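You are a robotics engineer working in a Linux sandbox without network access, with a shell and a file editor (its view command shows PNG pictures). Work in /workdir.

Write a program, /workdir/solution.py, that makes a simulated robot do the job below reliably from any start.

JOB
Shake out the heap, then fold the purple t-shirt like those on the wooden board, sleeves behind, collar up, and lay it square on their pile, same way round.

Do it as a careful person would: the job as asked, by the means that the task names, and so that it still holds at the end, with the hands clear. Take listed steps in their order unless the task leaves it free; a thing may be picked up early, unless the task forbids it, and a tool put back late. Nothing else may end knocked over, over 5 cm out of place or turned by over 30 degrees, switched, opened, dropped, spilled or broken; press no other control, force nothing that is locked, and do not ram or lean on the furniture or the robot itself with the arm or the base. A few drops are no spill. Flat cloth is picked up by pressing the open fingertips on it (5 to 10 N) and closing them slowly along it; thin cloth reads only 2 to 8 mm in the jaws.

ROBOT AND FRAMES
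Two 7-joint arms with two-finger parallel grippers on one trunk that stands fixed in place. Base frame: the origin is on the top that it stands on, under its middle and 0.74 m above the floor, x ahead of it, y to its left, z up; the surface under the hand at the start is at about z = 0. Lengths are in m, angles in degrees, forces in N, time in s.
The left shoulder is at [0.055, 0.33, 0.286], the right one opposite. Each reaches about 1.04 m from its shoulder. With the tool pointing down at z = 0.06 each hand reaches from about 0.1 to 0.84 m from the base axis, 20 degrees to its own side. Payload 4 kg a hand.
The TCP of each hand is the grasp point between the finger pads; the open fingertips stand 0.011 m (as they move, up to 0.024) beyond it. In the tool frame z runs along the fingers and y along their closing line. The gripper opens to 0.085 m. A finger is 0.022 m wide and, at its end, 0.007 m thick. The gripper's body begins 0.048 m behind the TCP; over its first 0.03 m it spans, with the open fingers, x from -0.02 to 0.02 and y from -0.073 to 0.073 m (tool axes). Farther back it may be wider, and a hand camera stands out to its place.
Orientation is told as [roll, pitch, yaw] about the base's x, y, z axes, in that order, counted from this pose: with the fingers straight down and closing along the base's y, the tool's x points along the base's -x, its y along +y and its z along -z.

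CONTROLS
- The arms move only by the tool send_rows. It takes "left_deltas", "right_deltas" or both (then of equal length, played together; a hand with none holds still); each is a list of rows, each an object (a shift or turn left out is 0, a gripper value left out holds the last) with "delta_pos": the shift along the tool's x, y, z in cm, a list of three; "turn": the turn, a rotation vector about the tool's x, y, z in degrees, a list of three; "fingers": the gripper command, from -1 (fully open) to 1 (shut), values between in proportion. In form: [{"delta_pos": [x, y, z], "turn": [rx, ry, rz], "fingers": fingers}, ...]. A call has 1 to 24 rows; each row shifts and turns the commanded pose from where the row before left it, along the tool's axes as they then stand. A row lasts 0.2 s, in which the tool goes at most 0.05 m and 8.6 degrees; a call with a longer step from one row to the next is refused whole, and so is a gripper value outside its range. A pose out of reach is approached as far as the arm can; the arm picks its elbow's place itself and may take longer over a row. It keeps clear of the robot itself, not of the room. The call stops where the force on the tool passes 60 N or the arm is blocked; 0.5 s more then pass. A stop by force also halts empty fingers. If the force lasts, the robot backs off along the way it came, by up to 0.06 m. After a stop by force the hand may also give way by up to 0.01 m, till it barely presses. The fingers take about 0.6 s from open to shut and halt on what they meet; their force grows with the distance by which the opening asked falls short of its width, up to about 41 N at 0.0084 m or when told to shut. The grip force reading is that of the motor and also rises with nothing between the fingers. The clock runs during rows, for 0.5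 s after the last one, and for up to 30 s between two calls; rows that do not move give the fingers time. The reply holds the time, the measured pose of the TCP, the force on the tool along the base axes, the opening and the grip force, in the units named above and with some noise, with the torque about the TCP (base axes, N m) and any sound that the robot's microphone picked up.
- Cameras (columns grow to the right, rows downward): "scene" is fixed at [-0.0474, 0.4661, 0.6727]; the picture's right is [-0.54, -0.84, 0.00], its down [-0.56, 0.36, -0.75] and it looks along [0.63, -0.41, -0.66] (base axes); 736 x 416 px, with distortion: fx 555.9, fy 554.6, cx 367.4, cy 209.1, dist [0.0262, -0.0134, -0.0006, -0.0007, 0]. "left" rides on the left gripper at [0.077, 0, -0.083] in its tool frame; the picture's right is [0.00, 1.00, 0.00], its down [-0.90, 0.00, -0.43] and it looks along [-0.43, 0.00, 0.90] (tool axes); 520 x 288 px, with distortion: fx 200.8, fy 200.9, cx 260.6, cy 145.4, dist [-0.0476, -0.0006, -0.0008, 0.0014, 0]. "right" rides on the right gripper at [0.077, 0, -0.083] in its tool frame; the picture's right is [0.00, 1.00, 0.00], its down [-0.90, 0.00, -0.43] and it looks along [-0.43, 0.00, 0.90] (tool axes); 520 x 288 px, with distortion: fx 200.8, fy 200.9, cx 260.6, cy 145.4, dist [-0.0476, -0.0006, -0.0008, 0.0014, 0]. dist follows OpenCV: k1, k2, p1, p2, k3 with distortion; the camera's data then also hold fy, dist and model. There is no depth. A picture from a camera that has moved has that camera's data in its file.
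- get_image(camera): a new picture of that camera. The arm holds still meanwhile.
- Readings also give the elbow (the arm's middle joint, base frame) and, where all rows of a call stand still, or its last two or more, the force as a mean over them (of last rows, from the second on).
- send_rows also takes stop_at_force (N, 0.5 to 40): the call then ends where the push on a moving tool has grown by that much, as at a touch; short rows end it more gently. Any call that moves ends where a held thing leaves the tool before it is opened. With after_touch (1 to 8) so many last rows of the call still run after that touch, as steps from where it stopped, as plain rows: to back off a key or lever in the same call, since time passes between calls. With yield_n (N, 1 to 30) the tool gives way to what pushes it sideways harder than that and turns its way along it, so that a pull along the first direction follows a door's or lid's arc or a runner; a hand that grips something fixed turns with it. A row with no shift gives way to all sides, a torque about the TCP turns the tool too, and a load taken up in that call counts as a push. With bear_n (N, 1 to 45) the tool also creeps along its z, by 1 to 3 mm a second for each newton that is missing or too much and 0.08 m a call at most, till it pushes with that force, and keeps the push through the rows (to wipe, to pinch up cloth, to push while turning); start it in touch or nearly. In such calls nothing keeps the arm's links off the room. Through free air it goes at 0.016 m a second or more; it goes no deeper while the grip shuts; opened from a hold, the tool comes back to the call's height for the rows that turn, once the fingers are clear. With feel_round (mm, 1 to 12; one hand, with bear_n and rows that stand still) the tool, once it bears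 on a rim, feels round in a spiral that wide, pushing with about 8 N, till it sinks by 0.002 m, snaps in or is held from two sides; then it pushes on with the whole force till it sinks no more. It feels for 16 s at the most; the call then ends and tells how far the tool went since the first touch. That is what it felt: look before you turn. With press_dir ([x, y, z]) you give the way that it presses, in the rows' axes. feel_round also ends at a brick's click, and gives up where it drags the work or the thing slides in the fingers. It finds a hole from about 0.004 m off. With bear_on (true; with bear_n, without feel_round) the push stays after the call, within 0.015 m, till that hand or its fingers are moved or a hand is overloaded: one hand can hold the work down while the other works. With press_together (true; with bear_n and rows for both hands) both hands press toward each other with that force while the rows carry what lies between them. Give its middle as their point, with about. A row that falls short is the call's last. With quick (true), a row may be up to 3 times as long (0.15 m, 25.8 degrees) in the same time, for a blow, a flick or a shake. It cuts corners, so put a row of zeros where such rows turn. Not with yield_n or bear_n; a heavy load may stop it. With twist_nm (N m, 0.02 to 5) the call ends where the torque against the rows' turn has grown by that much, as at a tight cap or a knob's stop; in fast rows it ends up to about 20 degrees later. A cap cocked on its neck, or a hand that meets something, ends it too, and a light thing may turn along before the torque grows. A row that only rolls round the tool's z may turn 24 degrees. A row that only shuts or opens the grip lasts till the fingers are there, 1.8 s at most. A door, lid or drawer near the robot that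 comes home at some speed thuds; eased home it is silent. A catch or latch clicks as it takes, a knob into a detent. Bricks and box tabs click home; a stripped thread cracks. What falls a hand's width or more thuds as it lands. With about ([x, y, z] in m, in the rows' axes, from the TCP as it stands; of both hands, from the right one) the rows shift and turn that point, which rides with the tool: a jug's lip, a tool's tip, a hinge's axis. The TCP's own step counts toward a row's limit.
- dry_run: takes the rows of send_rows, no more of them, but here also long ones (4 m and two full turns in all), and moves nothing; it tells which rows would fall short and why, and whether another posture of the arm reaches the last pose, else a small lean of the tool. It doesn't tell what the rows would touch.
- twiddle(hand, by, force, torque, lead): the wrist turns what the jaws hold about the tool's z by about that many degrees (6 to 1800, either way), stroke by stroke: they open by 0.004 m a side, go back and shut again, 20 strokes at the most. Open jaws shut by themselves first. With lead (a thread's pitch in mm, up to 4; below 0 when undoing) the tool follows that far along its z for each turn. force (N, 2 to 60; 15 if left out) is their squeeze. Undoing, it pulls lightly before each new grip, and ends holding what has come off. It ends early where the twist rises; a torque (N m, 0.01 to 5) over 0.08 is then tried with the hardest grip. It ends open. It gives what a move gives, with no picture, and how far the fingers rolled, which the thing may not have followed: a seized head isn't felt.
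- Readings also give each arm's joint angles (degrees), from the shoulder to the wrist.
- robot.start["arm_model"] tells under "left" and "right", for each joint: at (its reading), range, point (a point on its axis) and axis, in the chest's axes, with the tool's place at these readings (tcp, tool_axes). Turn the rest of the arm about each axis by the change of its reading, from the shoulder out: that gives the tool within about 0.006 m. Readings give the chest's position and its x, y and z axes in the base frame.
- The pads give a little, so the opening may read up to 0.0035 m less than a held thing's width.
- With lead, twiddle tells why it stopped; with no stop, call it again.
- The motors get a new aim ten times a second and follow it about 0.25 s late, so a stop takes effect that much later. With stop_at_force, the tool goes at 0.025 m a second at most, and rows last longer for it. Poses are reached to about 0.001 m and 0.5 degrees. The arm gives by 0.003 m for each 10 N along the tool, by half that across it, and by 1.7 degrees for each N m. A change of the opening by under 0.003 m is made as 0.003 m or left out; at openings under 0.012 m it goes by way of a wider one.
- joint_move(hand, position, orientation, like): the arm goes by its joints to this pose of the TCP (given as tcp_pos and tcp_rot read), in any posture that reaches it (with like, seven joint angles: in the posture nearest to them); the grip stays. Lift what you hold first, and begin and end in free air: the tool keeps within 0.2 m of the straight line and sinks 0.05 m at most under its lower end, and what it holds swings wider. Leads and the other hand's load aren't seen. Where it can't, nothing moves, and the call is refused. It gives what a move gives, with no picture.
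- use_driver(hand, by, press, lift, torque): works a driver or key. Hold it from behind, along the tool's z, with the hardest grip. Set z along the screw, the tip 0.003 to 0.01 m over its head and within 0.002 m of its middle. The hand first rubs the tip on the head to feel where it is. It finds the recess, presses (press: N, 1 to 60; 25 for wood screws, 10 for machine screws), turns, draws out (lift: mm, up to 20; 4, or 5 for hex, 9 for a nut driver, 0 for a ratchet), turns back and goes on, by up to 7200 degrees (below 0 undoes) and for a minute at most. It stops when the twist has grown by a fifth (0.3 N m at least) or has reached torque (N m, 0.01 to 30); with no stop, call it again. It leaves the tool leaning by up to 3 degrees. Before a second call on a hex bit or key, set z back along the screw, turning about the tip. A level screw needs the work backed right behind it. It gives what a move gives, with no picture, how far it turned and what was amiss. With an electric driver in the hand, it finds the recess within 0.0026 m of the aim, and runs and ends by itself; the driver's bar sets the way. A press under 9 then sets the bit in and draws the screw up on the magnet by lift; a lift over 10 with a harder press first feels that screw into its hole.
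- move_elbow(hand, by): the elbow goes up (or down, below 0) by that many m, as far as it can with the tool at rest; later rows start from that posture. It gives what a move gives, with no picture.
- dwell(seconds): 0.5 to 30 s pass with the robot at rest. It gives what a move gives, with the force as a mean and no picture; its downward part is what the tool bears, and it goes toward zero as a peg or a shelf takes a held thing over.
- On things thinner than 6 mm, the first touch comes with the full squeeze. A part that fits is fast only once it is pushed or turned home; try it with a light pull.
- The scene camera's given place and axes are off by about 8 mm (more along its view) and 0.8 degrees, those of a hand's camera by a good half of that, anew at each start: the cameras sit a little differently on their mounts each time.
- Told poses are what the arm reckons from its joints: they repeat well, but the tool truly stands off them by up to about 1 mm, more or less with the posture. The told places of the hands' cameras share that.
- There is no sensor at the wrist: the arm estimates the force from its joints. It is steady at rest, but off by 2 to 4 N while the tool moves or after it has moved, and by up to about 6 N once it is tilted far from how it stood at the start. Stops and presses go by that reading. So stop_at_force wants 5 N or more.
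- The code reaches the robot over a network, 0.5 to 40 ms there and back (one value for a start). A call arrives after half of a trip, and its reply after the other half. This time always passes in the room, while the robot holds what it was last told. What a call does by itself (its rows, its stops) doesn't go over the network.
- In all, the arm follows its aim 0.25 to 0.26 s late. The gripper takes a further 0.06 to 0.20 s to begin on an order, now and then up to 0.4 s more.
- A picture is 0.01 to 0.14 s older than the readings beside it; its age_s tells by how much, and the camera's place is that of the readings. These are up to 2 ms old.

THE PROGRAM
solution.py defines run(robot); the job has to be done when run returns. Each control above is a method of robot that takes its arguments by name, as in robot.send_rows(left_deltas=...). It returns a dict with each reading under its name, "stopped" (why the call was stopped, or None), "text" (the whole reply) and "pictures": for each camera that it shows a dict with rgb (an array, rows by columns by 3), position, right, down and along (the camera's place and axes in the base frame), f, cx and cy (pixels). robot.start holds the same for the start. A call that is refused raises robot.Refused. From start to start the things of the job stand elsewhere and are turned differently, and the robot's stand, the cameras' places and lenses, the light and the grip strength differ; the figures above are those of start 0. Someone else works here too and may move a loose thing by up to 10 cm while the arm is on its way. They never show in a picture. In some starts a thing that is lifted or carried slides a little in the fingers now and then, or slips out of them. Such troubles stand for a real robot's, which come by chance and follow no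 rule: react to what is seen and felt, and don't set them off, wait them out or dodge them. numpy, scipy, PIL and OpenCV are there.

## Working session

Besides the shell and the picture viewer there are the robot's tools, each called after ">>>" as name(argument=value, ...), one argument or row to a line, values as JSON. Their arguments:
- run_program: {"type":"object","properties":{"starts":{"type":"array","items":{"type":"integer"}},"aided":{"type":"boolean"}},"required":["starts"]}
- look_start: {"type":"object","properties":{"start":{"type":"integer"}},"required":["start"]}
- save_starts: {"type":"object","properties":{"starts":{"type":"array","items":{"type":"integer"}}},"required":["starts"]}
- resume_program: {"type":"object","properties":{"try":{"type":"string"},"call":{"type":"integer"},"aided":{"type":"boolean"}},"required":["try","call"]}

Start 0 reads:
time_s: 0.0
left_tcp_pos: [0.311, 0.3388, 0.2989]
left_tcp_rot: [0.0, 0.0, 0.0]
left_wrist_force: [0.0, 0.0, 0.0]
left_wrist_torque: [0.0, 0.0, 0.0]
left_grip_width: 0.0851
left_gripper_force: 0.0
left_joint angles: [-94.7, -24.5, -62.3, 112.9, -21.9, 79.8, -141.2]
left_elbow: [0.0659, 0.15, 0.666]
right_tcp_pos: [0.3714, 0.0597, 0.2891]
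right_tcp_rot: [0.0, 0.0, 0.0]
right_wrist_force: [0.0, 0.0, 0.0]
right_wrist_torque: [0.0, 0.0, 0.0]
right_grip_width: 0.0851
right_gripper_force: 0.2
right_joint angles: [51.8, 26.9, 0.9, 74.5, -0.4, 78.5, 129.1]
right_elbow: [0.182, -0.184, 0.661]
chest position: [0.0, -0.0, 0.286]
chest axes: [[1.0, -0.0002, 0.0], [0.0002, 1.0, 0.0], [0.0, 0.0, 1.0]]
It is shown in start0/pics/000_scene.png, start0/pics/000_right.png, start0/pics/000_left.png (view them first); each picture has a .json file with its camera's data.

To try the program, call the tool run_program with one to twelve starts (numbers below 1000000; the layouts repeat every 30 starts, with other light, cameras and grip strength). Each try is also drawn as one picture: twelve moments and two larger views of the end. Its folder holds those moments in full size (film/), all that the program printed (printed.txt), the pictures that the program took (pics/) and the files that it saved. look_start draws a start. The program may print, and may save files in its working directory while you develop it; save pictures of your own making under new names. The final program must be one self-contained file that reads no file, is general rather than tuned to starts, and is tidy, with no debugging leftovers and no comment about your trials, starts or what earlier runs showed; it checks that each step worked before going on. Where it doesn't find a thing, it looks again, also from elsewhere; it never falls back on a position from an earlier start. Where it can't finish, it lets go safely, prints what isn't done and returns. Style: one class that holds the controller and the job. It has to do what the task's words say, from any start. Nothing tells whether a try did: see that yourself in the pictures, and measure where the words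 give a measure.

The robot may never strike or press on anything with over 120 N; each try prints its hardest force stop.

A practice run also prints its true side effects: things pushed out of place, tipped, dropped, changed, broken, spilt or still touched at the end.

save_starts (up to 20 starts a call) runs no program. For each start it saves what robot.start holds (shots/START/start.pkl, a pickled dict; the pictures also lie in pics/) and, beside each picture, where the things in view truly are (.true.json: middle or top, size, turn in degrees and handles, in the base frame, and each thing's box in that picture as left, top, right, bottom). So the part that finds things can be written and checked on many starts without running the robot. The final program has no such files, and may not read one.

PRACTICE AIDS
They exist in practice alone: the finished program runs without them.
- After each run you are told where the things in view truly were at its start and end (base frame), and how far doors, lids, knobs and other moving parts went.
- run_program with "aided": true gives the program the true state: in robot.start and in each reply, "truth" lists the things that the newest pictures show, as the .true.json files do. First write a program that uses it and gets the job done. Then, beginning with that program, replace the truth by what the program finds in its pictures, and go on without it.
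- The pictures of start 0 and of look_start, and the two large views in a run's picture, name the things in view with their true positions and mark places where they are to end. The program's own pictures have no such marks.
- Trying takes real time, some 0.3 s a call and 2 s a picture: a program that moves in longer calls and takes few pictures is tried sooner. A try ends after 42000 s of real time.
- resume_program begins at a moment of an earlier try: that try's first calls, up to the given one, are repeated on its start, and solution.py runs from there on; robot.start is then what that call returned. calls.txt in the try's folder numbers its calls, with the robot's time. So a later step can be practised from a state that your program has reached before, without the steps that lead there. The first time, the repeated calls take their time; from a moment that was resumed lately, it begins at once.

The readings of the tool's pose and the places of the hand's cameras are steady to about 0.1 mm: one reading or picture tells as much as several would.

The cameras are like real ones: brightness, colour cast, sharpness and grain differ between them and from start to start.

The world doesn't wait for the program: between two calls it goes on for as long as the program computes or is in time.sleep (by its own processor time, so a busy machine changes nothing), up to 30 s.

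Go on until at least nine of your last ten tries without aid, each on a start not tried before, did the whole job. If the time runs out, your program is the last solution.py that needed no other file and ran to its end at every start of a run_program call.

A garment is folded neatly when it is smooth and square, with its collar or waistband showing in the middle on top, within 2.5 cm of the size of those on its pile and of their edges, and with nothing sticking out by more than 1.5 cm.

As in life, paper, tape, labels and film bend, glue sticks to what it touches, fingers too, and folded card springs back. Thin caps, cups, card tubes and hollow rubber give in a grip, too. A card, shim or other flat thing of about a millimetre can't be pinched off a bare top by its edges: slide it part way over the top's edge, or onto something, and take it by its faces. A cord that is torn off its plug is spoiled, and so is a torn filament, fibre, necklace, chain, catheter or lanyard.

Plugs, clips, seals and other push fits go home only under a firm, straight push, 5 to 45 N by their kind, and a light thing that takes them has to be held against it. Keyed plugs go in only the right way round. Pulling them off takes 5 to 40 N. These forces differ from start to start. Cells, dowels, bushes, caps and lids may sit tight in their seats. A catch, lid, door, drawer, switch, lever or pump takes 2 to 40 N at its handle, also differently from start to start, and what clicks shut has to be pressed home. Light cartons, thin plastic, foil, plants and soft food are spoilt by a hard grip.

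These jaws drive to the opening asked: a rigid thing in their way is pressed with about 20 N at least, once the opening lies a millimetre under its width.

```bash
cd /workdir; ls -laR . | head -50; cat start0/pics/*.json; nproc; free -g; python3 -c "import numpy, scipy, cv2, PIL; print(numpy.__version__, scipy.__version__, cv2.__version__, PIL.__version__)"; pip list 2>/dev/null
```

```text
.:
total 16
drwxr-xr-x  4 agent agent 4096 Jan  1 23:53 .
drwxr-xr-x 22 root  root  4096 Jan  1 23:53 ..
drwxr-xr-x  2 agent agent 4096 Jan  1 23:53 pics
drwxr-xr-x  3 agent agent 4096 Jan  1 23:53 start0

./pics:
total 8
drwxr-xr-x 2 agent agent 4096 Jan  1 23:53 .
drwxr-xr-x 4 agent agent 4096 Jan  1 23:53 ..

./start0:
total 12
drwxr-xr-x 3 agent agent 4096 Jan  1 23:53 .
drwxr-xr-x 4 agent agent 4096 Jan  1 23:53 ..
drwxr-xr-x 2 agent agent 4096 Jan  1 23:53 pics

./start0/pics:
total 744
drwxr-xr-x 2 agent agent   4096 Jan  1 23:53 .
drwxr-xr-x 3 agent agent   4096 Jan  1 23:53 ..
-rw-r--r-- 1 agent agent    274 Jan  1  1970 000_left.json
-rw-r--r-- 1 agent agent 177256 Jan  1  1970 000_left.png
-rw-r--r-- 1 agent agent    272 Jan  1  1970 000_right.json
-rw-r--r-- 1 agent agent 189120 Jan  1  1970 000_right.png
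-rw-r--r-- 1 agent agent    279 Jan  1  1970 000_scene.json
-rw-r--r-- 1 agent agent 364850 Jan  1  1970 000_scene.png
{"position": [0.2333, 0.3397, 0.3822], "right": [-0.0012, 1.0, 0.001], "down": [0.9019, 0.0006, 0.4318], "along": [0.4318, 0.0014, -0.9019], "f": 200.8, "cx": 260.6, "cy": 145.4, "fy": 200.9, "dist": [-0.0476, -0.0006, -0.0008, 0.0014, 0], "model": "radial", "age_s": 0.039}{"position": [0.2947, 0.0601, 0.3735], "right": [-0.0006, 1.0, 0.0012], "down": [0.9021, 0.0, 0.4315], "along": [0.4315, 0.0013, -0.9021], "f": 200.8, "cx": 260.6, "cy": 145.4, "fy": 200.9, "dist": [-0.0476, -0.0006, -0.0008, 0.0014, 0], "model": "radial", "age_s": 0.015}{"position": [-0.0474, 0.4661, 0.6727], "right": [-0.5432, -0.8396, 0.0], "down": [-0.557, 0.3603, -0.7483], "along": [0.6283, -0.4065, -0.6634], "f": 555.9, "cx": 367.4, "cy": 209.1, "fy": 554.6, "dist": [0.0262, -0.0134, -0.0006, -0.0007, 0], "model": "radial", "age_s": 0.043}2
               total        used        free      shared  buff/cache   available
Mem:               3           0           3           0           0           3
Swap:              0           0           0
2.3.5 1.16.1 4.12.0 12.3.0
```

View /workdir/start0/pics/000_scene.png

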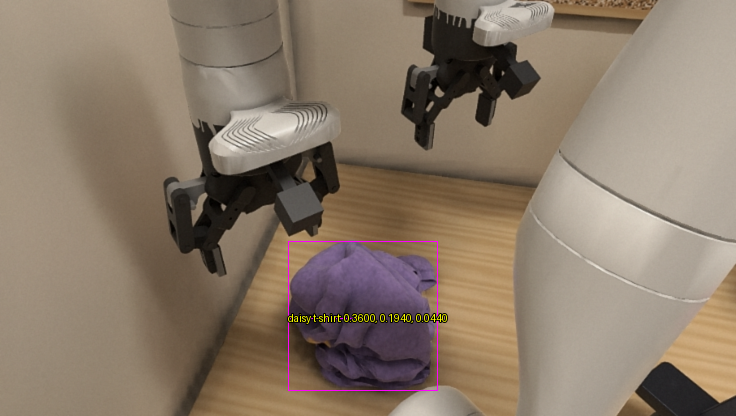

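View /workdir/start0/pics/000_left.png

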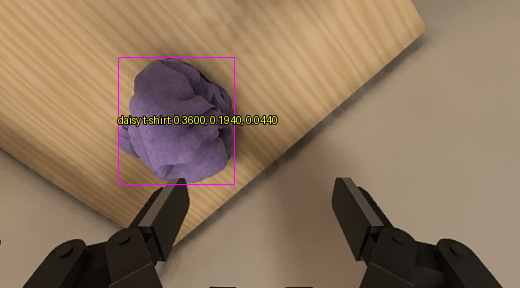

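View /workdir/start0/pics/000_right.png

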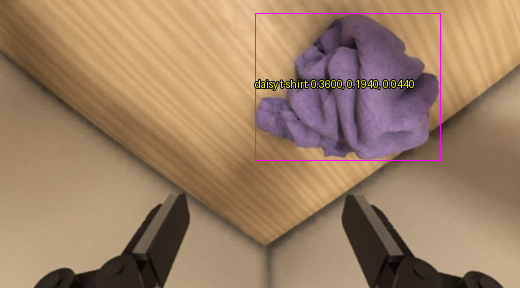

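>>> save_starts(
  starts=[0,1,2,3,4,5,6,7,8,9,10,11,12,13,14,15,16,17,18,19],
)

```text
shots/0: start.pkl, pics/000_scene.true.json, pics/000_right.true.json, pics/000_left.true.json
shots/1: start.pkl, pics/000_scene.true.json, pics/000_right.true.json, pics/000_left.true.json
shots/2: start.pkl, pics/000_scene.true.json, pics/000_right.true.json, pics/000_left.true.json
shots/3: start.pkl, pics/000_scene.true.json, pics/000_right.true.json, pics/000_left.true.json
shots/4: start.pkl, pics/000_scene.true.json, pics/000_right.true.json, pics/000_left.true.json
shots/5: start.pkl, pics/000_scene.true.json, pics/000_right.true.json, pics/000_left.true.json
shots/6: start.pkl, pics/000_scene.true.json, pics/000_right.true.json, pics/000_left.true.json
shots/7: start.pkl, pics/000_scene.true.json, pics/000_right.true.json, pics/000_left.true.json
shots/8: start.pkl, pics/000_scene.true.json, pics/000_right.true.json, pics/000_left.true.json
shots/9: start.pkl, pics/000_scene.true.json, pics/000_right.true.json, pics/000_left.true.json
shots/10: start.pkl, pics/000_scene.true.json, pics/000_right.true.json, pics/000_left.true.json
shots/11: start.pkl, pics/000_scene.true.json, pics/000_right.true.json, pics/000_left.true.json
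shots/12: start.pkl, pics/000_scene.true.json, pics/000_right.true.json, pics/000_left.true.json
shots/13: start.pkl, pics/000_scene.true.json, pics/000_right.true.json, pics/000_left.true.json
shots/14: start.pkl, pics/000_scene.true.json, pics/000_right.true.json, pics/000_left.true.json
shots/15: start.pkl, pics/000_scene.true.json, pics/000_right.true.json, pics/000_left.true.json
shots/16: start.pkl, pics/000_scene.true.json, pics/000_right.true.json, pics/000_left.true.json
shots/17: start.pkl, pics/000_scene.true.json, pics/000_right.true.json, pics/000_left.true.json
shots/18: start.pkl, pics/000_scene.true.json, pics/000_right.true.json, pics/000_left.true.json
shots/19: start.pkl, pics/000_scene.true.json, pics/000_right.true.json, pics/000_left.true.json
```

>>> look_start(
  start=1,
)

```text
time_s: 0.0
left_tcp_pos: [0.3567, 0.5156, 0.3854]
left_tcp_rot: [0.0, 0.0, 0.0]
left_wrist_force: [0.0, 0.0, 0.0]
left_wrist_torque: [0.0, 0.0, 0.0]
left_grip_width: 0.0853
left_gripper_force: 0.0
left_joint angles: [-11.9, 4.6, 22.7, 87.6, -1.8, 88.2, -145.4]
left_elbow: [0.0941, 0.3431, 0.705]
right_tcp_pos: [0.3699, 0.0668, 0.2553]
right_tcp_rot: [0.0, 0.0, 0.0]
right_wrist_force: [0.0, 0.0, 0.0]
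right_wrist_torque: [0.0, 0.0, 0.0]
right_grip_width: 0.0853
right_gripper_force: 0.0
right_joint angles: [52.6, 28.8, 1.1, 77.8, -0.6, 73.5, 128.6]
right_elbow: [0.1868, -0.1719, 0.655]
chest position: [-0.0001, -0.0001, 0.2856]
chest axes: [[1.0, -0.0002, 0.0], [0.0002, 1.0, 0.0], [0.0, 0.0, 1.0]]
pictures: runs/002_start1/pics/000_scene.png, runs/002_start1/pics/000_right.png, runs/002_start1/pics/000_left.png
```

```bash
cd /workdir; ls shots/0 shots/0/pics; for i in 0 1 2 3; do cat shots/$i/pics/*.true.json; echo; done; python3 -c "
import pickle
d=pickle.load(open('shots/0/start.pkl','rb'))
for k,v in d.items():
    if k!='pictures': print(k, v)
for k,v in d['pictures'].items(): print(k, {a:(b if a!='rgb' else b.shape) for a,b in v.items()})
"
python3 -c "
from PIL import Image
for s in (0,10):
    W=Image.new('RGB',(2*(368+260*2),208*5))
    for j in range(10):
        i=s+j
        x0=(j%2)*888; y0=(j//2)*208
        W.paste(Image.open(f'shots/{i}/pics/000_scene.png').resize((368,208)),(x0,y0))
        W.paste(Image.open(f'shots/{i}/pics/000_left.png').resize((260,144)),(x0+368,y0))
        W.paste(Image.open(f'shots/{i}/pics/000_right.png').resize((260,144)),(x0+628,y0))
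    W.save(f'pics/m{s}.png')
"
```

```text
shots/0:
pics
start.pkl

shots/0/pics:
000_left.json
000_left.png
000_left.true.json
000_right.json
000_right.png
000_right.true.json
000_scene.json
000_scene.png
000_scene.true.json
{"time_s": 0.0, "things": [{"name": "daisy t-shirt", "centre": [0.36, 0.194, 0.044], "corners": [[0.35, 0.292, 0.062], [0.246, 0.179, 0.003], [0.421, 0.044, 0.007], [0.491, 0.184, 0.002]], "top_z": 0.145, "own_corners": [[0.3, 0.12, 0.004], [0.354, 0.215, 0.002], [0.396, 0.046, 0.012], [0.269, 0.186, 0.001]], "lies_open": 0.12, "neck": [0.46, 0.251, 0.004], "box": [118, 57, 234, 184]}]}{"time_s": 0.0, "things": [{"name": "daisy t-shirt", "centre": [0.36, 0.194, 0.044], "corners": [[0.35, 0.292, 0.062], [0.246, 0.179, 0.003], [0.421, 0.044, 0.007], [0.491, 0.184, 0.002]], "top_z": 0.145, "own_corners": [[0.3, 0.12, 0.004], [0.354, 0.215, 0.002], [0.396, 0.046, 0.012], [0.269, 0.186, 0.001]], "lies_open": 0.12, "neck": [0.46, 0.251, 0.004], "box": [255, 13, 440, 160]}]}{"time_s": 0.0, "things": [{"name": "daisy t-shirt", "centre": [0.36, 0.194, 0.044], "corners": [[0.35, 0.292, 0.062], [0.246, 0.179, 0.003], [0.421, 0.044, 0.007], [0.491, 0.184, 0.002]], "top_z": 0.145, "own_corners": [[0.3, 0.12, 0.004], [0.354, 0.215, 0.002], [0.396, 0.046, 0.012], [0.269, 0.186, 0.001]], "lies_open": 0.12, "neck": [0.46, 0.251, 0.004], "box": [288, 241, 437, 390]}]}
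{"time_s": 0.0, "things": [{"name": "daisy t-shirt", "centre": [0.413, 0.259, 0.044], "corners": [[0.392, 0.356, 0.062], [0.302, 0.231, 0.003], [0.491, 0.119, 0.007], [0.537, 0.303, 0.009]], "top_z": 0.144, "own_corners": [[0.363, 0.18, 0.004], [0.405, 0.279, 0.002], [0.467, 0.118, 0.012], [0.324, 0.241, 0.001]], "lies_open": 0.12, "neck": [0.506, 0.328, 0.004], "box": [103, 66, 197, 164]}]}{"time_s": 0.0, "things": [{"name": "daisy t-shirt", "centre": [0.413, 0.259, 0.044], "corners": [[0.392, 0.356, 0.062], [0.302, 0.231, 0.003], [0.491, 0.119, 0.007], [0.537, 0.303, 0.009]], "top_z": 0.144, "own_corners": [[0.363, 0.18, 0.004], [0.405, 0.279, 0.002], [0.467, 0.118, 0.012], [0.324, 0.241, 0.001]], "lies_open": 0.12, "neck": [0.506, 0.328, 0.004], "box": [289, 57, 482, 202]}]}{"time_s": 0.0, "things": [{"name": "daisy t-shirt", "centre": [0.413, 0.259, 0.044], "corners": [[0.392, 0.356, 0.062], [0.302, 0.231, 0.003], [0.491, 0.119, 0.007], [0.537, 0.303, 0.009]], "top_z": 0.144, "own_corners": [[0.363, 0.18, 0.004], [0.405, 0.279, 0.002], [0.467, 0.118, 0.012], [0.324, 0.241, 0.001]], "lies_open": 0.12, "neck": [0.506, 0.328, 0.004], "box": [294, 224, 427, 351]}]}
{"time_s": 0.0, "things": [{"name": "daisy t-shirt", "centre": [0.286, 0.045, 0.044], "corners": [[0.281, 0.144, 0.062], [0.171, 0.037, 0.003], [0.338, -0.107, 0.007], [0.416, 0.028, 0.002]], "top_z": 0.145, "own_corners": [[0.222, -0.025, 0.004], [0.28, 0.066, 0.002], [0.313, -0.104, 0.012], [0.195, 0.043, 0.001]], "lies_open": 0.12, "neck": [0.389, 0.096, 0.004], "box": [95, 46, 200, 160]}]}{"time_s": 0.0, "things": [{"name": "daisy t-shirt", "centre": [0.286, 0.045, 0.044], "corners": [[0.281, 0.144, 0.062], [0.171, 0.037, 0.003], [0.338, -0.107, 0.007], [0.416, 0.028, 0.002]], "top_z": 0.145, "own_corners":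 [[0.222, -0.025, 0.004], [0.28, 0.066, 0.002], [0.313, -0.104, 0.012], [0.195, 0.043, 0.001]], "lies_open": 0.12, "neck": [0.389, 0.096, 0.004], "box": [228, -23, 395, 112]}]}{"time_s": 0.0, "things": [{"name": "daisy t-shirt", "centre": [0.286, 0.045, 0.044], "corners": [[0.281, 0.144, 0.062], [0.171, 0.037, 0.003], [0.338, -0.107, 0.007], [0.416, 0.028, 0.002]], "top_z": 0.145, "own_corners": [[0.222, -0.025, 0.004], [0.28, 0.066, 0.002], [0.313, -0.104, 0.012], [0.195, 0.043, 0.001]], "lies_open": 0.12, "neck": [0.389, 0.096, 0.004], "box": [295, 256, 438, 399]}]}
{"time_s": 0.0, "things": [{"name": "daisy t-shirt", "centre": [0.251, 0.071, 0.044], "corners": [[0.215, 0.163, 0.062], [0.145, 0.027, 0.003], [0.349, -0.056, 0.007], [0.367, 0.133, 0.01]], "top_z": 0.144, "own_corners": [[0.213, -0.015, 0.004], [0.239, 0.09, 0.002], [0.325, -0.061, 0.012], [0.165, 0.04, 0.001]], "lies_open": 0.12, "neck": [0.332, 0.153, 0.004], "box": [125, 8, 231, 125]}]}{"time_s": 0.0, "things": [{"name": "daisy t-shirt", "centre": [0.251, 0.071, 0.044], "corners": [[0.215, 0.163, 0.062], [0.145, 0.027, 0.003], [0.349, -0.056, 0.007], [0.367, 0.133, 0.01]], "top_z": 0.144, "own_corners": [[0.213, -0.015, 0.004], [0.239, 0.09, 0.002], [0.325, -0.061, 0.012], [0.165, 0.04, 0.001]], "lies_open": 0.12, "neck": [0.332, 0.153, 0.004], "box": [219, -23, 368, 95]}]}{"time_s": 0.0, "things": [{"name": "daisy t-shirt", "centre": [0.251, 0.071, 0.044], "corners": [[0.215, 0.163, 0.062], [0.145, 0.027, 0.003], [0.349, -0.056, 0.007], [0.367, 0.133, 0.01]], "top_z": 0.144, "own_corners": [[0.213, -0.015, 0.004], [0.239, 0.09, 0.002], [0.325, -0.061, 0.012], [0.165, 0.04, 0.001]], "lies_open": 0.12, "neck": [0.332, 0.153, 0.004], "box": [268, 258, 431, 406]}]}
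stopped None
text time_s: 0.0
left_tcp_pos: [0.311, 0.3388, 0.2989]
left_tcp_rot: [0.0, 0.0, 0.0]
left_wrist_force: [0.0, 0.0, 0.0]
left_wrist_torque: [0.0, 0.0, 0.0]
left_grip_width: 0.0851
left_gripper_force: 0.0
left_joint angles: [-94.7, -24.5, -62.3, 112.9, -21.9, 79.8, -141.2]
left_elbow: [0.0659, 0.15, 0.666]
right_tcp_pos: [0.3714, 0.0597, 0.2891]
right_tcp_rot: [0.0, 0.0, 0.0]
right_wrist_force: [0.0, 0.0, 0.0]
right_wrist_torque: [0.0, 0.0, 0.0]
right_grip_width: 0.0851
right_gripper_force: 0.2
right_joint angles: [51.8, 26.9, 0.9, 74.5, -0.4, 78.5, 129.1]
right_elbow: [0.182, -0.184, 0.661]
chest position: [0.0, -0.0, 0.286]
chest axes: [[1.0, -0.0002, 0.0], [0.0002, 1.0, 0.0], [0.0, 0.0, 1.0]]
time_s 0.0
left_tcp_pos [0.311, 0.3388, 0.2989]
left_tcp_rot [0.0, 0.0, 0.0]
left_wrist_force [0.0, 0.0, 0.0]
left_wrist_torque [0.0, 0.0, 0.0]
left_grip_width 0.0851
left_gripper_force 0.0
left_joint angles [-94.7, -24.5, -62.3, 112.9, -21.9, 79.8, -141.2]
left_elbow [0.0659, 0.15, 0.666]
right_tcp_pos [0.3714, 0.0597, 0.2891]
right_tcp_rot [0.0, 0.0, 0.0]
right_wrist_force [0.0, 0.0, 0.0]
right_wrist_torque [0.0, 0.0, 0.0]
right_grip_width 0.0851
right_gripper_force 0.2
right_joint angles [51.8, 26.9, 0.9, 74.5, -0.4, 78.5, 129.1]
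right_elbow [0.182, -0.184, 0.661]
chest position [0.0, -0.0, 0.286]
chest axes [[1.0, -0.0002, 0.0], [0.0002, 1.0, 0.0], [0.0, 0.0, 1.0]]
arm_model {'left': {'at': [-94.68, -24.51, -62.26, 112.91, -21.89, 79.83, -141.24], 'range': [[-175.0, 175.0], [-126.0, 126.0], [-175.0, 175.0], [2.0, 145.0], [-175.0, 175.0], [-117.0, 117.0], [-175.0, 175.0]], 'point': [[0.06, 0.33, -0.1283], [0.0546, 0.3296, 0.0], [0.0554, 0.2421, 0.1915], [0.0659, 0.1502, 0.3806], [0.2293, 0.2738, 0.3415], [0.3107, 0.339, 0.3228], [0.3108, 0.3389, 0.1553]], 'axis': [[0.0, 0.0, -1.0], [-0.9967, -0.0816, 0.0], [0.0338, -0.4134, 0.9099], [-0.5297, 0.7646, 0.3671], [0.7675, 0.6163, -0.1763], [-0.6261, 0.7798, 0.0002], [0.0001, 0.0003, -1.0]], 'slides': [False, False, False, False, False, False, False], 'tcp': [0.3108, 0.3389, 0.0133], 'tool_axes': [[-1.0, -0.0001, -0.0001], [-0.0001, 1.0, 0.0003], [0.0001, 0.0003, -1.0]]}, 'right': {'at': [51.75, 26.92, 0.88, 74.52, -0.41, 78.53, 129.1], 'range': [[-175.0, 175.0], [-126.0, 126.0], [-175.0, 175.0], [2.0, 145.0], [-175.0, 175.0], [-117.0, 117.0], [-175.0, 175.0]], 'point': [[0.06, -0.33, -0.1283], [0.0642, -0.3333, 0.0], [0.1282, -0.2625, 0.1876], [0.1822, -0.1837, 0.3752], [0.3061, -0.0211, 0.3338], [0.3715, 0.0595, 0.3127], [0.3714, 0.0597, 0.1453]], 'axis': [[0.0, 0.0, 1.0], [-0.7853, 0.6191, 0.0], [-0.2803, -0.3556, -0.8916], [-0.7768, 0.6297, -0.0069], [-0.6183, -0.7605, 0.1984], [-0.7759, 0.6308, 0.0001], [-0.0002, -0.0004, 1.0]], 'slides': [False, False, False, False, False, False, False], 'tcp': [0.3714, 0.0598, 0.0032], 'tool_axes': [[-1.0, 0.0003, -0.0002], [0.0003, 1.0, 0.0004], [0.0002, 0.0004, -1.0]]}}
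scene {'position': array([-0.0474,  0.4661,  0.6727]), 'right': array([-0.5432, -0.8396,  0.    ]), 'down': array([-0.557 ,  0.3603, -0.7483]), 'along': array([ 0.6283, -0.4065, -0.6634]), 'f': 555.9, 'cx': 367.4, 'cy': 209.1, 'fy': 554.6, 'dist': array([ 0.0262, -0.0134, -0.0006, -0.0007,  0.    ]), 'model': 'radial', 'age_s': 0.043, 'rgb': (416, 736, 3)}
right {'position': array([0.2947, 0.0601, 0.3735]), 'right': array([-6.0e-04,  1.0e+00,  1.2e-03]), 'down': array([0.9021, 0.    , 0.4315]), 'along': array([ 0.4315,  0.0013, -0.9021]), 'f': 200.8, 'cx': 260.6, 'cy': 145.4, 'fy': 200.9, 'dist': array([-0.0476, -0.0006, -0.0008,  0.0014,  0.    ]), 'model': 'radial', 'age_s': 0.015, 'rgb': (288, 520, 3)}
left {'position': array([0.2333, 0.3397, 0.3822]), 'right': array([-0.0012,  1.    ,  0.001 ]), 'down': array([9.019e-01, 6.000e-04, 4.318e-01]), 'along': array([ 0.4318,  0.0014, -0.9019]), 'f': 200.8, 'cx': 260.6, 'cy': 145.4, 'fy': 200.9, 'dist': array([-0.0476, -0.0006, -0.0008,  0.0014,  0.    ]), 'model': 'radial', 'age_s': 0.039, 'rgb': (288, 520, 3)}
```

View /workdir/pics/m0.png

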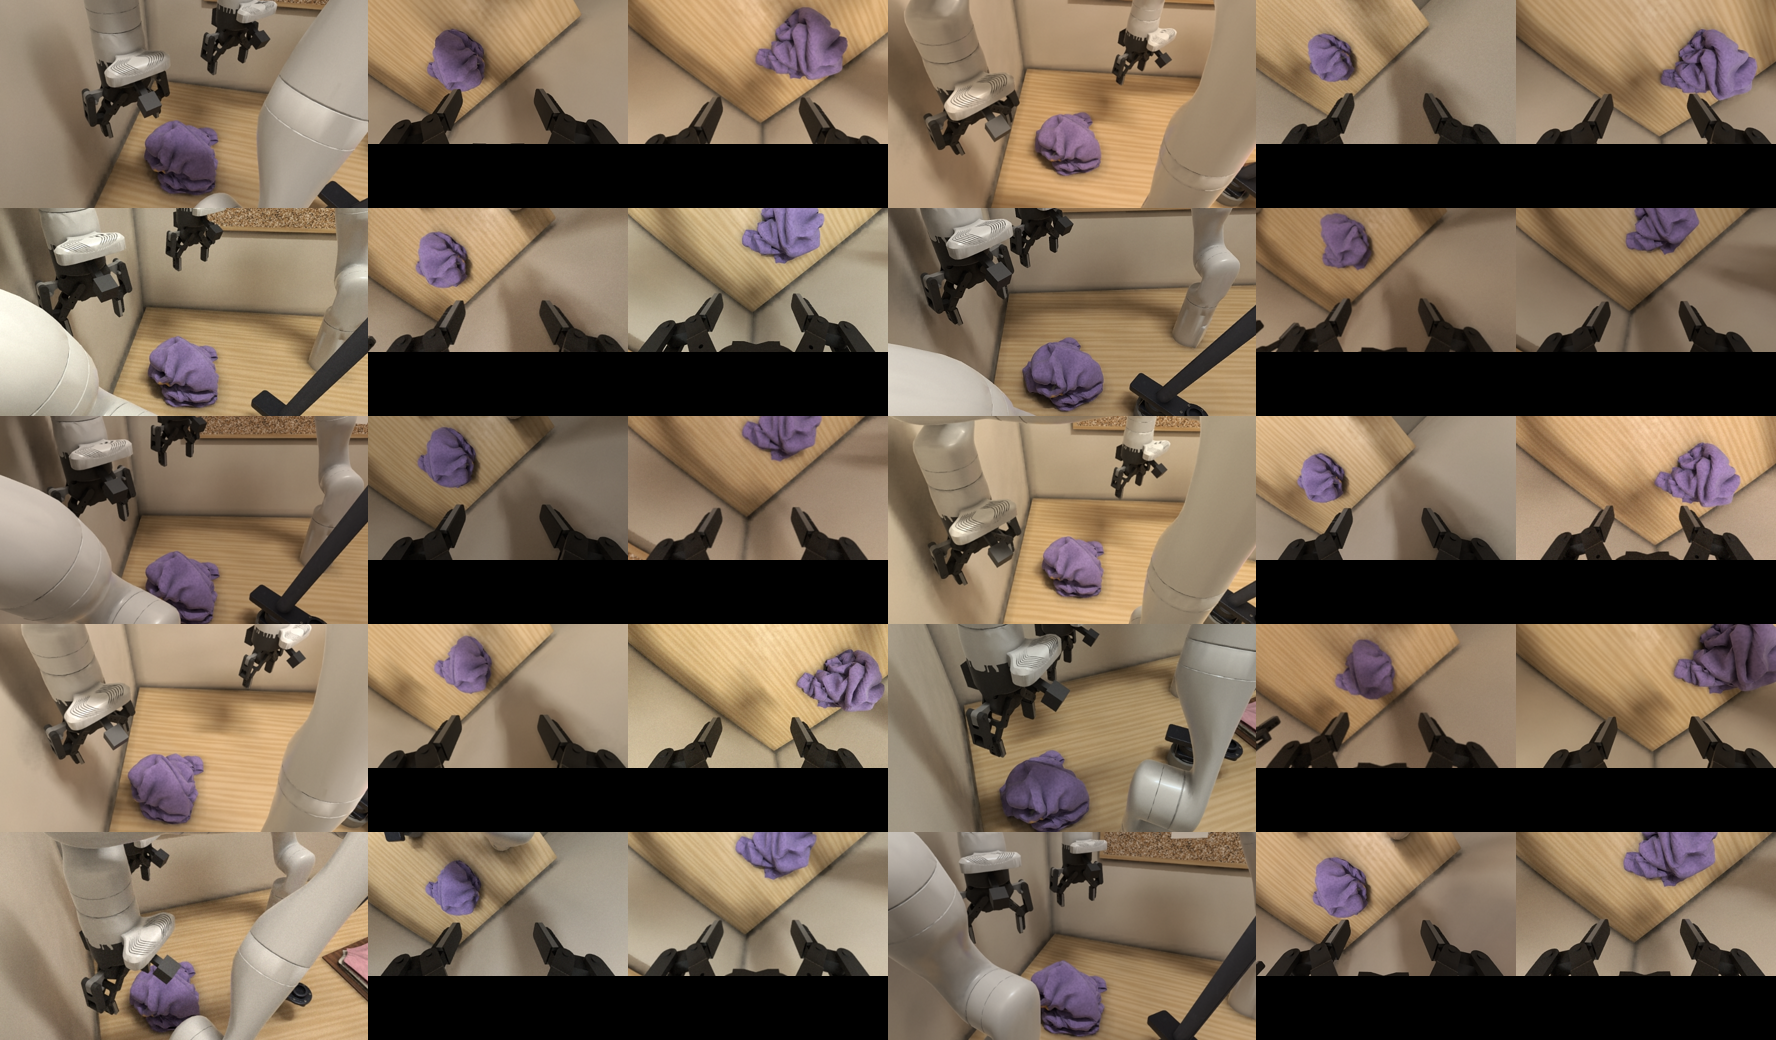

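View /workdir/pics/m10.png

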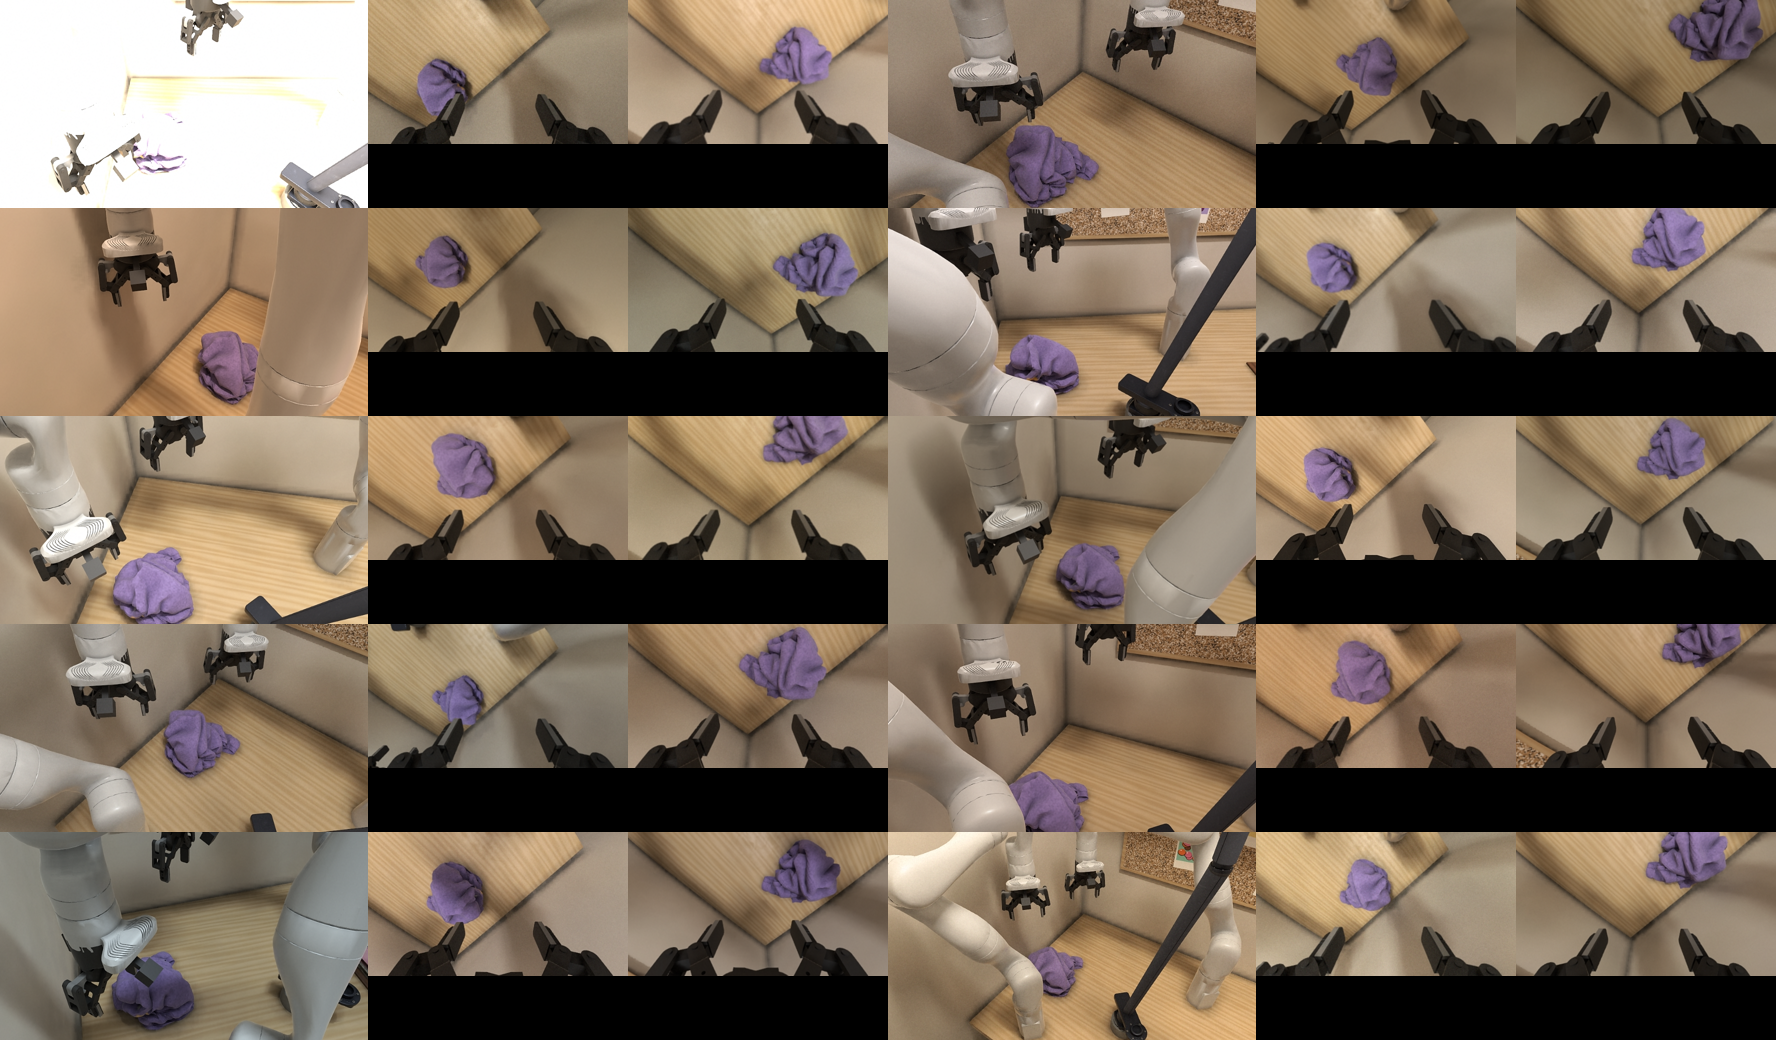

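```bash
cd /workdir; python3 -c "
from PIL import Image
W=Image.new('RGB',(736*2,416*2))
for j,i in enumerate((19,8,7,18)):
    W.paste(Image.open(f'shots/{i}/pics/000_scene.png'),((j%2)*736,(j//2)*416))
W.save('pics/m.png')
"; for i in 7 8 18 19 1; do cat shots/$i/pics/000_scene.true.json; echo; done
python3 -c "
import pickle,json,numpy as np
for i in range(20):
    d=pickle.load(open(f'shots/{i}/start.pkl','rb'))
    t=json.load(open(f'shots/{i}/pics/000_left.true.json'))['things']
    print(i,d['left_tcp_pos'],d['right_tcp_pos'],d['pictures']['scene']['position'],d['pictures']['scene']['along'],d['pictures']['scene']['f'],d['pictures']['left']['f'],d['pictures']['right']['f'],[ (x['name'],x['centre']) for x in t], d['chest position'])
"
```

```text
{"time_s": 0.0, "things": [{"name": "daisy t-shirt", "centre": [0.311, 0.276, 0.044], "corners": [[0.3, 0.374, 0.062], [0.197, 0.26, 0.003], [0.374, 0.128, 0.007], [0.439, 0.306, 0.01]], "top_z": 0.145, "own_corners": [[0.252, 0.202, 0.004], [0.304, 0.297, 0.002], [0.349, 0.129, 0.012], [0.22, 0.267, 0.001]], "lies_open": 0.12, "neck": [0.41, 0.334, 0.004], "box": [223, 252, 403, 420]}]}
{"time_s": 0.0, "things": [{"name": "daisy t-shirt", "centre": [0.251, 0.144, 0.044], "corners": [[0.138, 0.162, 0.003], [0.267, -0.017, 0.007], [0.375, 0.097, 0.002], [0.269, 0.241, 0.062]], "top_z": 0.145, "own_corners": [[0.173, 0.09, 0.004], [0.251, 0.165, 0.002], [0.244, -0.008, 0.012], [0.162, 0.162, 0.001]], "lies_open": 0.12, "neck": [0.363, 0.17, 0.004], "box": [258, 259, 400, 401]}]}
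{"time_s": 0.0, "things": [{"name": "daisy t-shirt", "centre": [0.356, 0.185, 0.044], "corners": [[0.344, 0.283, 0.062], [0.243, 0.168, 0.003], [0.42, 0.038, 0.007], [0.488, 0.179, 0.002]], "top_z": 0.144, "own_corners": [[0.298, 0.111, 0.004], [0.349, 0.206, 0.002], [0.396, 0.039, 0.012], [0.266, 0.176, 0.001]], "lies_open": 0.12, "neck": [0.455, 0.245, 0.004], "box": [223, 239, 388, 396]}]}
{"time_s": 0.0, "things": [{"name": "daisy t-shirt", "centre": [0.279, 0.22, 0.044], "corners": [[0.257, 0.316, 0.062], [0.168, 0.191, 0.003], [0.358, 0.079, 0.007], [0.411, 0.227, 0.002]], "top_z": 0.144, "own_corners": [[0.229, 0.14, 0.004], [0.27, 0.24, 0.002], [0.333, 0.078, 0.012], [0.19, 0.201, 0.001]], "lies_open": 0.12, "neck": [0.371, 0.289, 0.004], "box": [280, 229, 390, 330]}]}
{"time_s": 0.0, "things": [{"name": "daisy t-shirt", "centre": [0.413, 0.259, 0.044], "corners": [[0.392, 0.356, 0.062], [0.302, 0.231, 0.003], [0.491, 0.119, 0.007], [0.537, 0.303, 0.009]], "top_z": 0.144, "own_corners": [[0.363, 0.18, 0.004], [0.405, 0.279, 0.002], [0.467, 0.118, 0.012], [0.324, 0.241, 0.001]], "lies_open": 0.12, "neck": [0.506, 0.328, 0.004], "box": [294, 224, 427, 351]}]}
0 [0.311, 0.3388, 0.2989] [0.3714, 0.0597, 0.2891] [-0.0474  0.4661  0.6727] [ 0.6283 -0.4065 -0.6634] 555.9 200.8 200.8 [('daisy t-shirt', [0.36, 0.194, 0.044])] [0.0, -0.0, 0.286]
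1 [0.3567, 0.5156, 0.3854] [0.3699, 0.0668, 0.2553] [0.0417 0.5914 0.7941] [ 0.5016 -0.4369 -0.7467] 555.9 200.8 200.8 [('daisy t-shirt', [0.413, 0.259, 0.044])] [-0.0001, -0.0001, 0.2856]
2 [0.2557, 0.2768, 0.3526] [0.3734, -0.0463, 0.3255] [-0.1566  0.4126  0.6523] [ 0.6285 -0.5114 -0.586 ] 555.9 200.8 200.8 [('daisy t-shirt', [0.286, 0.045, 0.044])] [0.0001, -0.0, 0.2857]
3 [0.2924, 0.237, 0.3821] [0.3759, 0.0156, 0.3488] [-0.0755  0.4103  0.7064] [ 0.4975 -0.5376 -0.6808] 555.9 200.8 200.8 [('daisy t-shirt', [0.251, 0.071, 0.044])] [0.0001, 0.0001, 0.2858]
4 [0.2492, 0.2819, 0.3491] [0.3763, -0.0131, 0.3632] [-0.1639  0.4482  0.6269] [ 0.6174 -0.5577 -0.5547] 555.9 200.8 200.8 [('daisy t-shirt', [0.246, 0.087, 0.044])] [-0.0001, 0.0002, 0.2857]
5 [0.3289, 0.4941, 0.3853] [0.376, 0.0119, 0.2837] [0.0043 0.5863 0.7812] [ 0.5323 -0.4813 -0.6964] 555.9 200.8 200.8 [('daisy t-shirt', [0.408, 0.201, 0.044])] [0.0, 0.0001, 0.2857]
6 [0.4042, 0.479, 0.3785] [0.3742, 0.0381, 0.2989] [0.0845 0.5601 0.7883] [ 0.4529 -0.4152 -0.789 ] 555.9 200.8 200.8 [('daisy t-shirt', [0.402, 0.353, 0.044])] [-0.0, 0.0001, 0.2857]
7 [0.307, 0.342, 0.3336] [0.3737, 0.0454, 0.2551] [0.0834 0.591  0.6613] [ 0.2863 -0.6342 -0.7182] 555.9 200.8 200.8 [('daisy t-shirt', [0.311, 0.276, 0.044])] [0.0, -0.0001, 0.2858]
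8 [0.2041, 0.3158, 0.3576] [0.3704, 0.0677, 0.3443] [-0.0035  0.4851  0.7519] [ 0.3185 -0.5882 -0.7433] 555.9 200.8 200.8 [('daisy t-shirt', [0.251, 0.144, 0.044])] [-0.0003, 0.0, 0.2858]
9 [0.2354, 0.2936, 0.3102] [0.3729, 0.0489, 0.2821] [-0.2541  0.3677  0.5633] [ 0.7866 -0.3795 -0.487 ] 555.9 200.8 200.8 [('daisy t-shirt', [0.271, 0.124, 0.044])] [-0.0, 0.0, 0.2857]
10 [0.2643, 0.3762, 0.2922] [0.3763, -0.0034, 0.3375] [-0.034   0.4683  0.7292] [ 0.507  -0.4965 -0.7046] 555.9 200.8 200.8 [('daisy t-shirt', [0.418, 0.151, 0.044])] [-0.0001, 0.0001, 0.2858]
11 [0.2322, 0.296, 0.3188] [0.376, 0.0006, 0.3124] [-0.1348  0.2086  0.7057] [ 0.711  -0.0737 -0.6993] 555.9 200.8 200.8 [('daisy t-shirt', [0.308, 0.24, 0.044])] [0.0001, -0.0, 0.2857]
12 [0.3621, 0.5119, 0.3854] [0.3707, 0.0663, 0.3043] [-0.0828  0.502   0.7463] [ 0.7179 -0.1307 -0.6838] 555.9 200.8 200.8 [('daisy t-shirt', [0.406, 0.276, 0.044])] [0.0002, 0.0001, 0.2859]
13 [0.2457, 0.2849, 0.3782] [0.3744, -0.0379, 0.334] [-0.1765  0.4893  0.5977] [ 0.5573 -0.6648 -0.4975] 555.9 200.8 200.8 [('daisy t-shirt', [0.32, 0.042, 0.044])] [0.0001, -0.0, 0.2857]
14 [0.2537, 0.2783, 0.2879] [0.376, 0.0138, 0.3348] [-0.0715  0.2935  0.7365] [ 0.5197 -0.3678 -0.7712] 555.9 200.8 200.8 [('daisy t-shirt', [0.262, 0.162, 0.044])] [-0.0001, -0.0, 0.2859]
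15 [0.2822, 0.363, 0.3389] [0.3751, 0.0286, 0.3681] [-0.0427  0.4458  0.7443] [ 0.6085 -0.379  -0.6972] 555.9 200.8 200.8 [('daisy t-shirt', [0.338, 0.131, 0.044])] [0.0001, -0.0, 0.2859]
16 [0.2154, 0.3087, 0.3731] [0.3736, 0.0422, 0.2928] [-0.1594  0.2116  0.7867] [ 0.6085 -0.0604 -0.7912] 555.9 200.8 200.8 [('daisy t-shirt', [0.353, 0.136, 0.044])] [0.0001, 0.0001, 0.2857]
17 [0.2437, 0.2866, 0.3009] [0.376, 0.0028, 0.3811] [-0.2424  0.297   0.6065] [ 0.7858 -0.2756 -0.5537] 555.9 200.8 200.8 [('daisy t-shirt', [0.248, 0.203, 0.044])] [0.0001, -0.0001, 0.2858]
18 [0.3123, 0.3372, 0.2913] [0.3759, 0.0218, 0.3279] [0.0825 0.5106 0.7094] [ 0.333 -0.598 -0.729] 555.9 200.8 200.8 [('daisy t-shirt', [0.356, 0.185, 0.044])] [0.0, 0.0002, 0.2858]
19 [0.2339, 0.2944, 0.3832] [0.3685, 0.0748, 0.341] [-0.4962  0.2897  0.9449] [ 0.7327 -0.1387 -0.6663] 555.9 200.8 200.8 [('daisy t-shirt', [0.279, 0.22, 0.044])] [-0.0, -0.0, 0.2857]
```

View /workdir/pics/m.png

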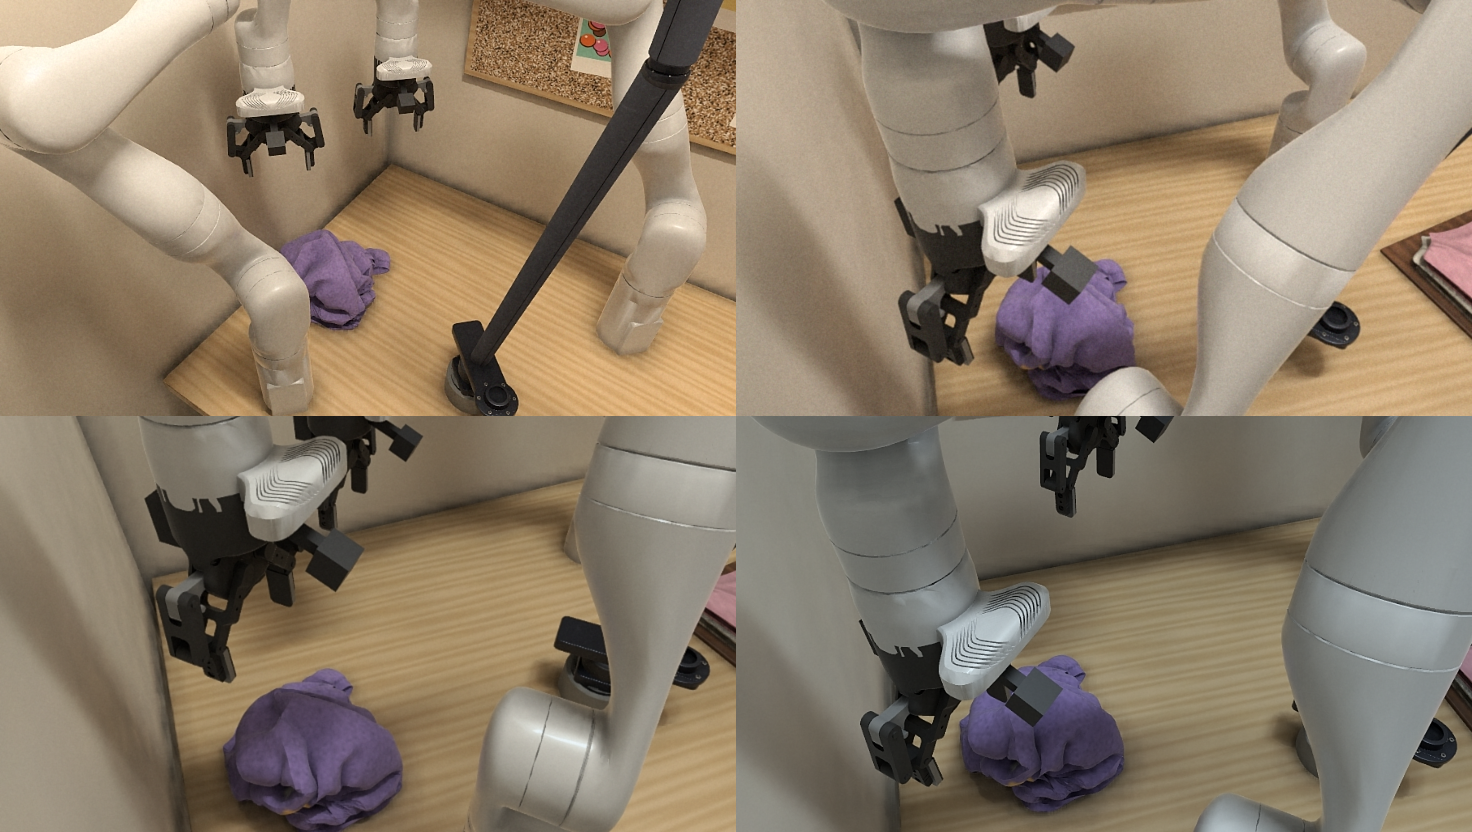

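```bash
cd /workdir; cat > solution.py <<'EOF'
import numpy as np, json, pickle
from scipy.spatial.transform import Rotation as Rot
R0=np.diag([-1.,1.,-1.])
def Rm(rpy): return Rot.from_euler('xyz',rpy,degrees=True).as_matrix()@R0
class C:
    def __init__(s,robot):
        s.r=robot; s.last=robot.start
    def pose(s,h): return np.array(s.last[h+'_tcp_pos']),Rm(s.last[h+'_tcp_rot'])
    def go(s,h,p,R):
        p0,Ra=s.pose(h); p=np.array(p,float)
        rv=Rot.from_matrix(Ra.T@R).as_rotvec()
        n=int(max(np.linalg.norm(p-p0)/0.04,np.degrees(np.linalg.norm(rv))/8,0))+1
        rows=[];Rc=Ra
        for i in range(n):
            rows.append(dict(delta_pos=list(Rc.T@(p-p0)/n*100),turn=list(np.degrees(rv)/n)))
            Rc=Rc@Rot.from_rotvec(rv/n).as_matrix()
        for i in range(0,n,24):
            s.last=s.r.send_rows(**{h+'_deltas':rows[i:i+24]})
        print(h,s.last['stopped'],s.last[h+'_tcp_pos'],s.last[h+'_tcp_rot'],s.last[h+'_joint angles'],s.last[h+'_elbow'],list(s.last['pictures']))
def run(robot):
    c=C(robot)
    print(robot.start.get('truth'))
    c.go('right',[0.33,0.0,0.55],Rm([0,0,0]))
    print(c.last['text'])
    r=robot.get_image(camera='right'); print(r['text'], r.get('truth'))
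    c.go('right',[0.30,-0.05,0.55],Rm([0,25,0]))
    r=robot.get_image(camera='right'); print(r.get('truth'))
    c.go('right',[0.30,-0.05,0.55],Rm([0,25,30]))
    r=robot.get_image(camera='right'); print(r.get('truth'))
    c.go('left',[0.25,0.25,0.55],Rm([0,25,30]))
    r=robot.get_image(camera='left'); print(r.get('truth'))
    r=robot.get_image(camera='scene'); print(r.get('truth'))
EOF
```

```text
(no output)
```

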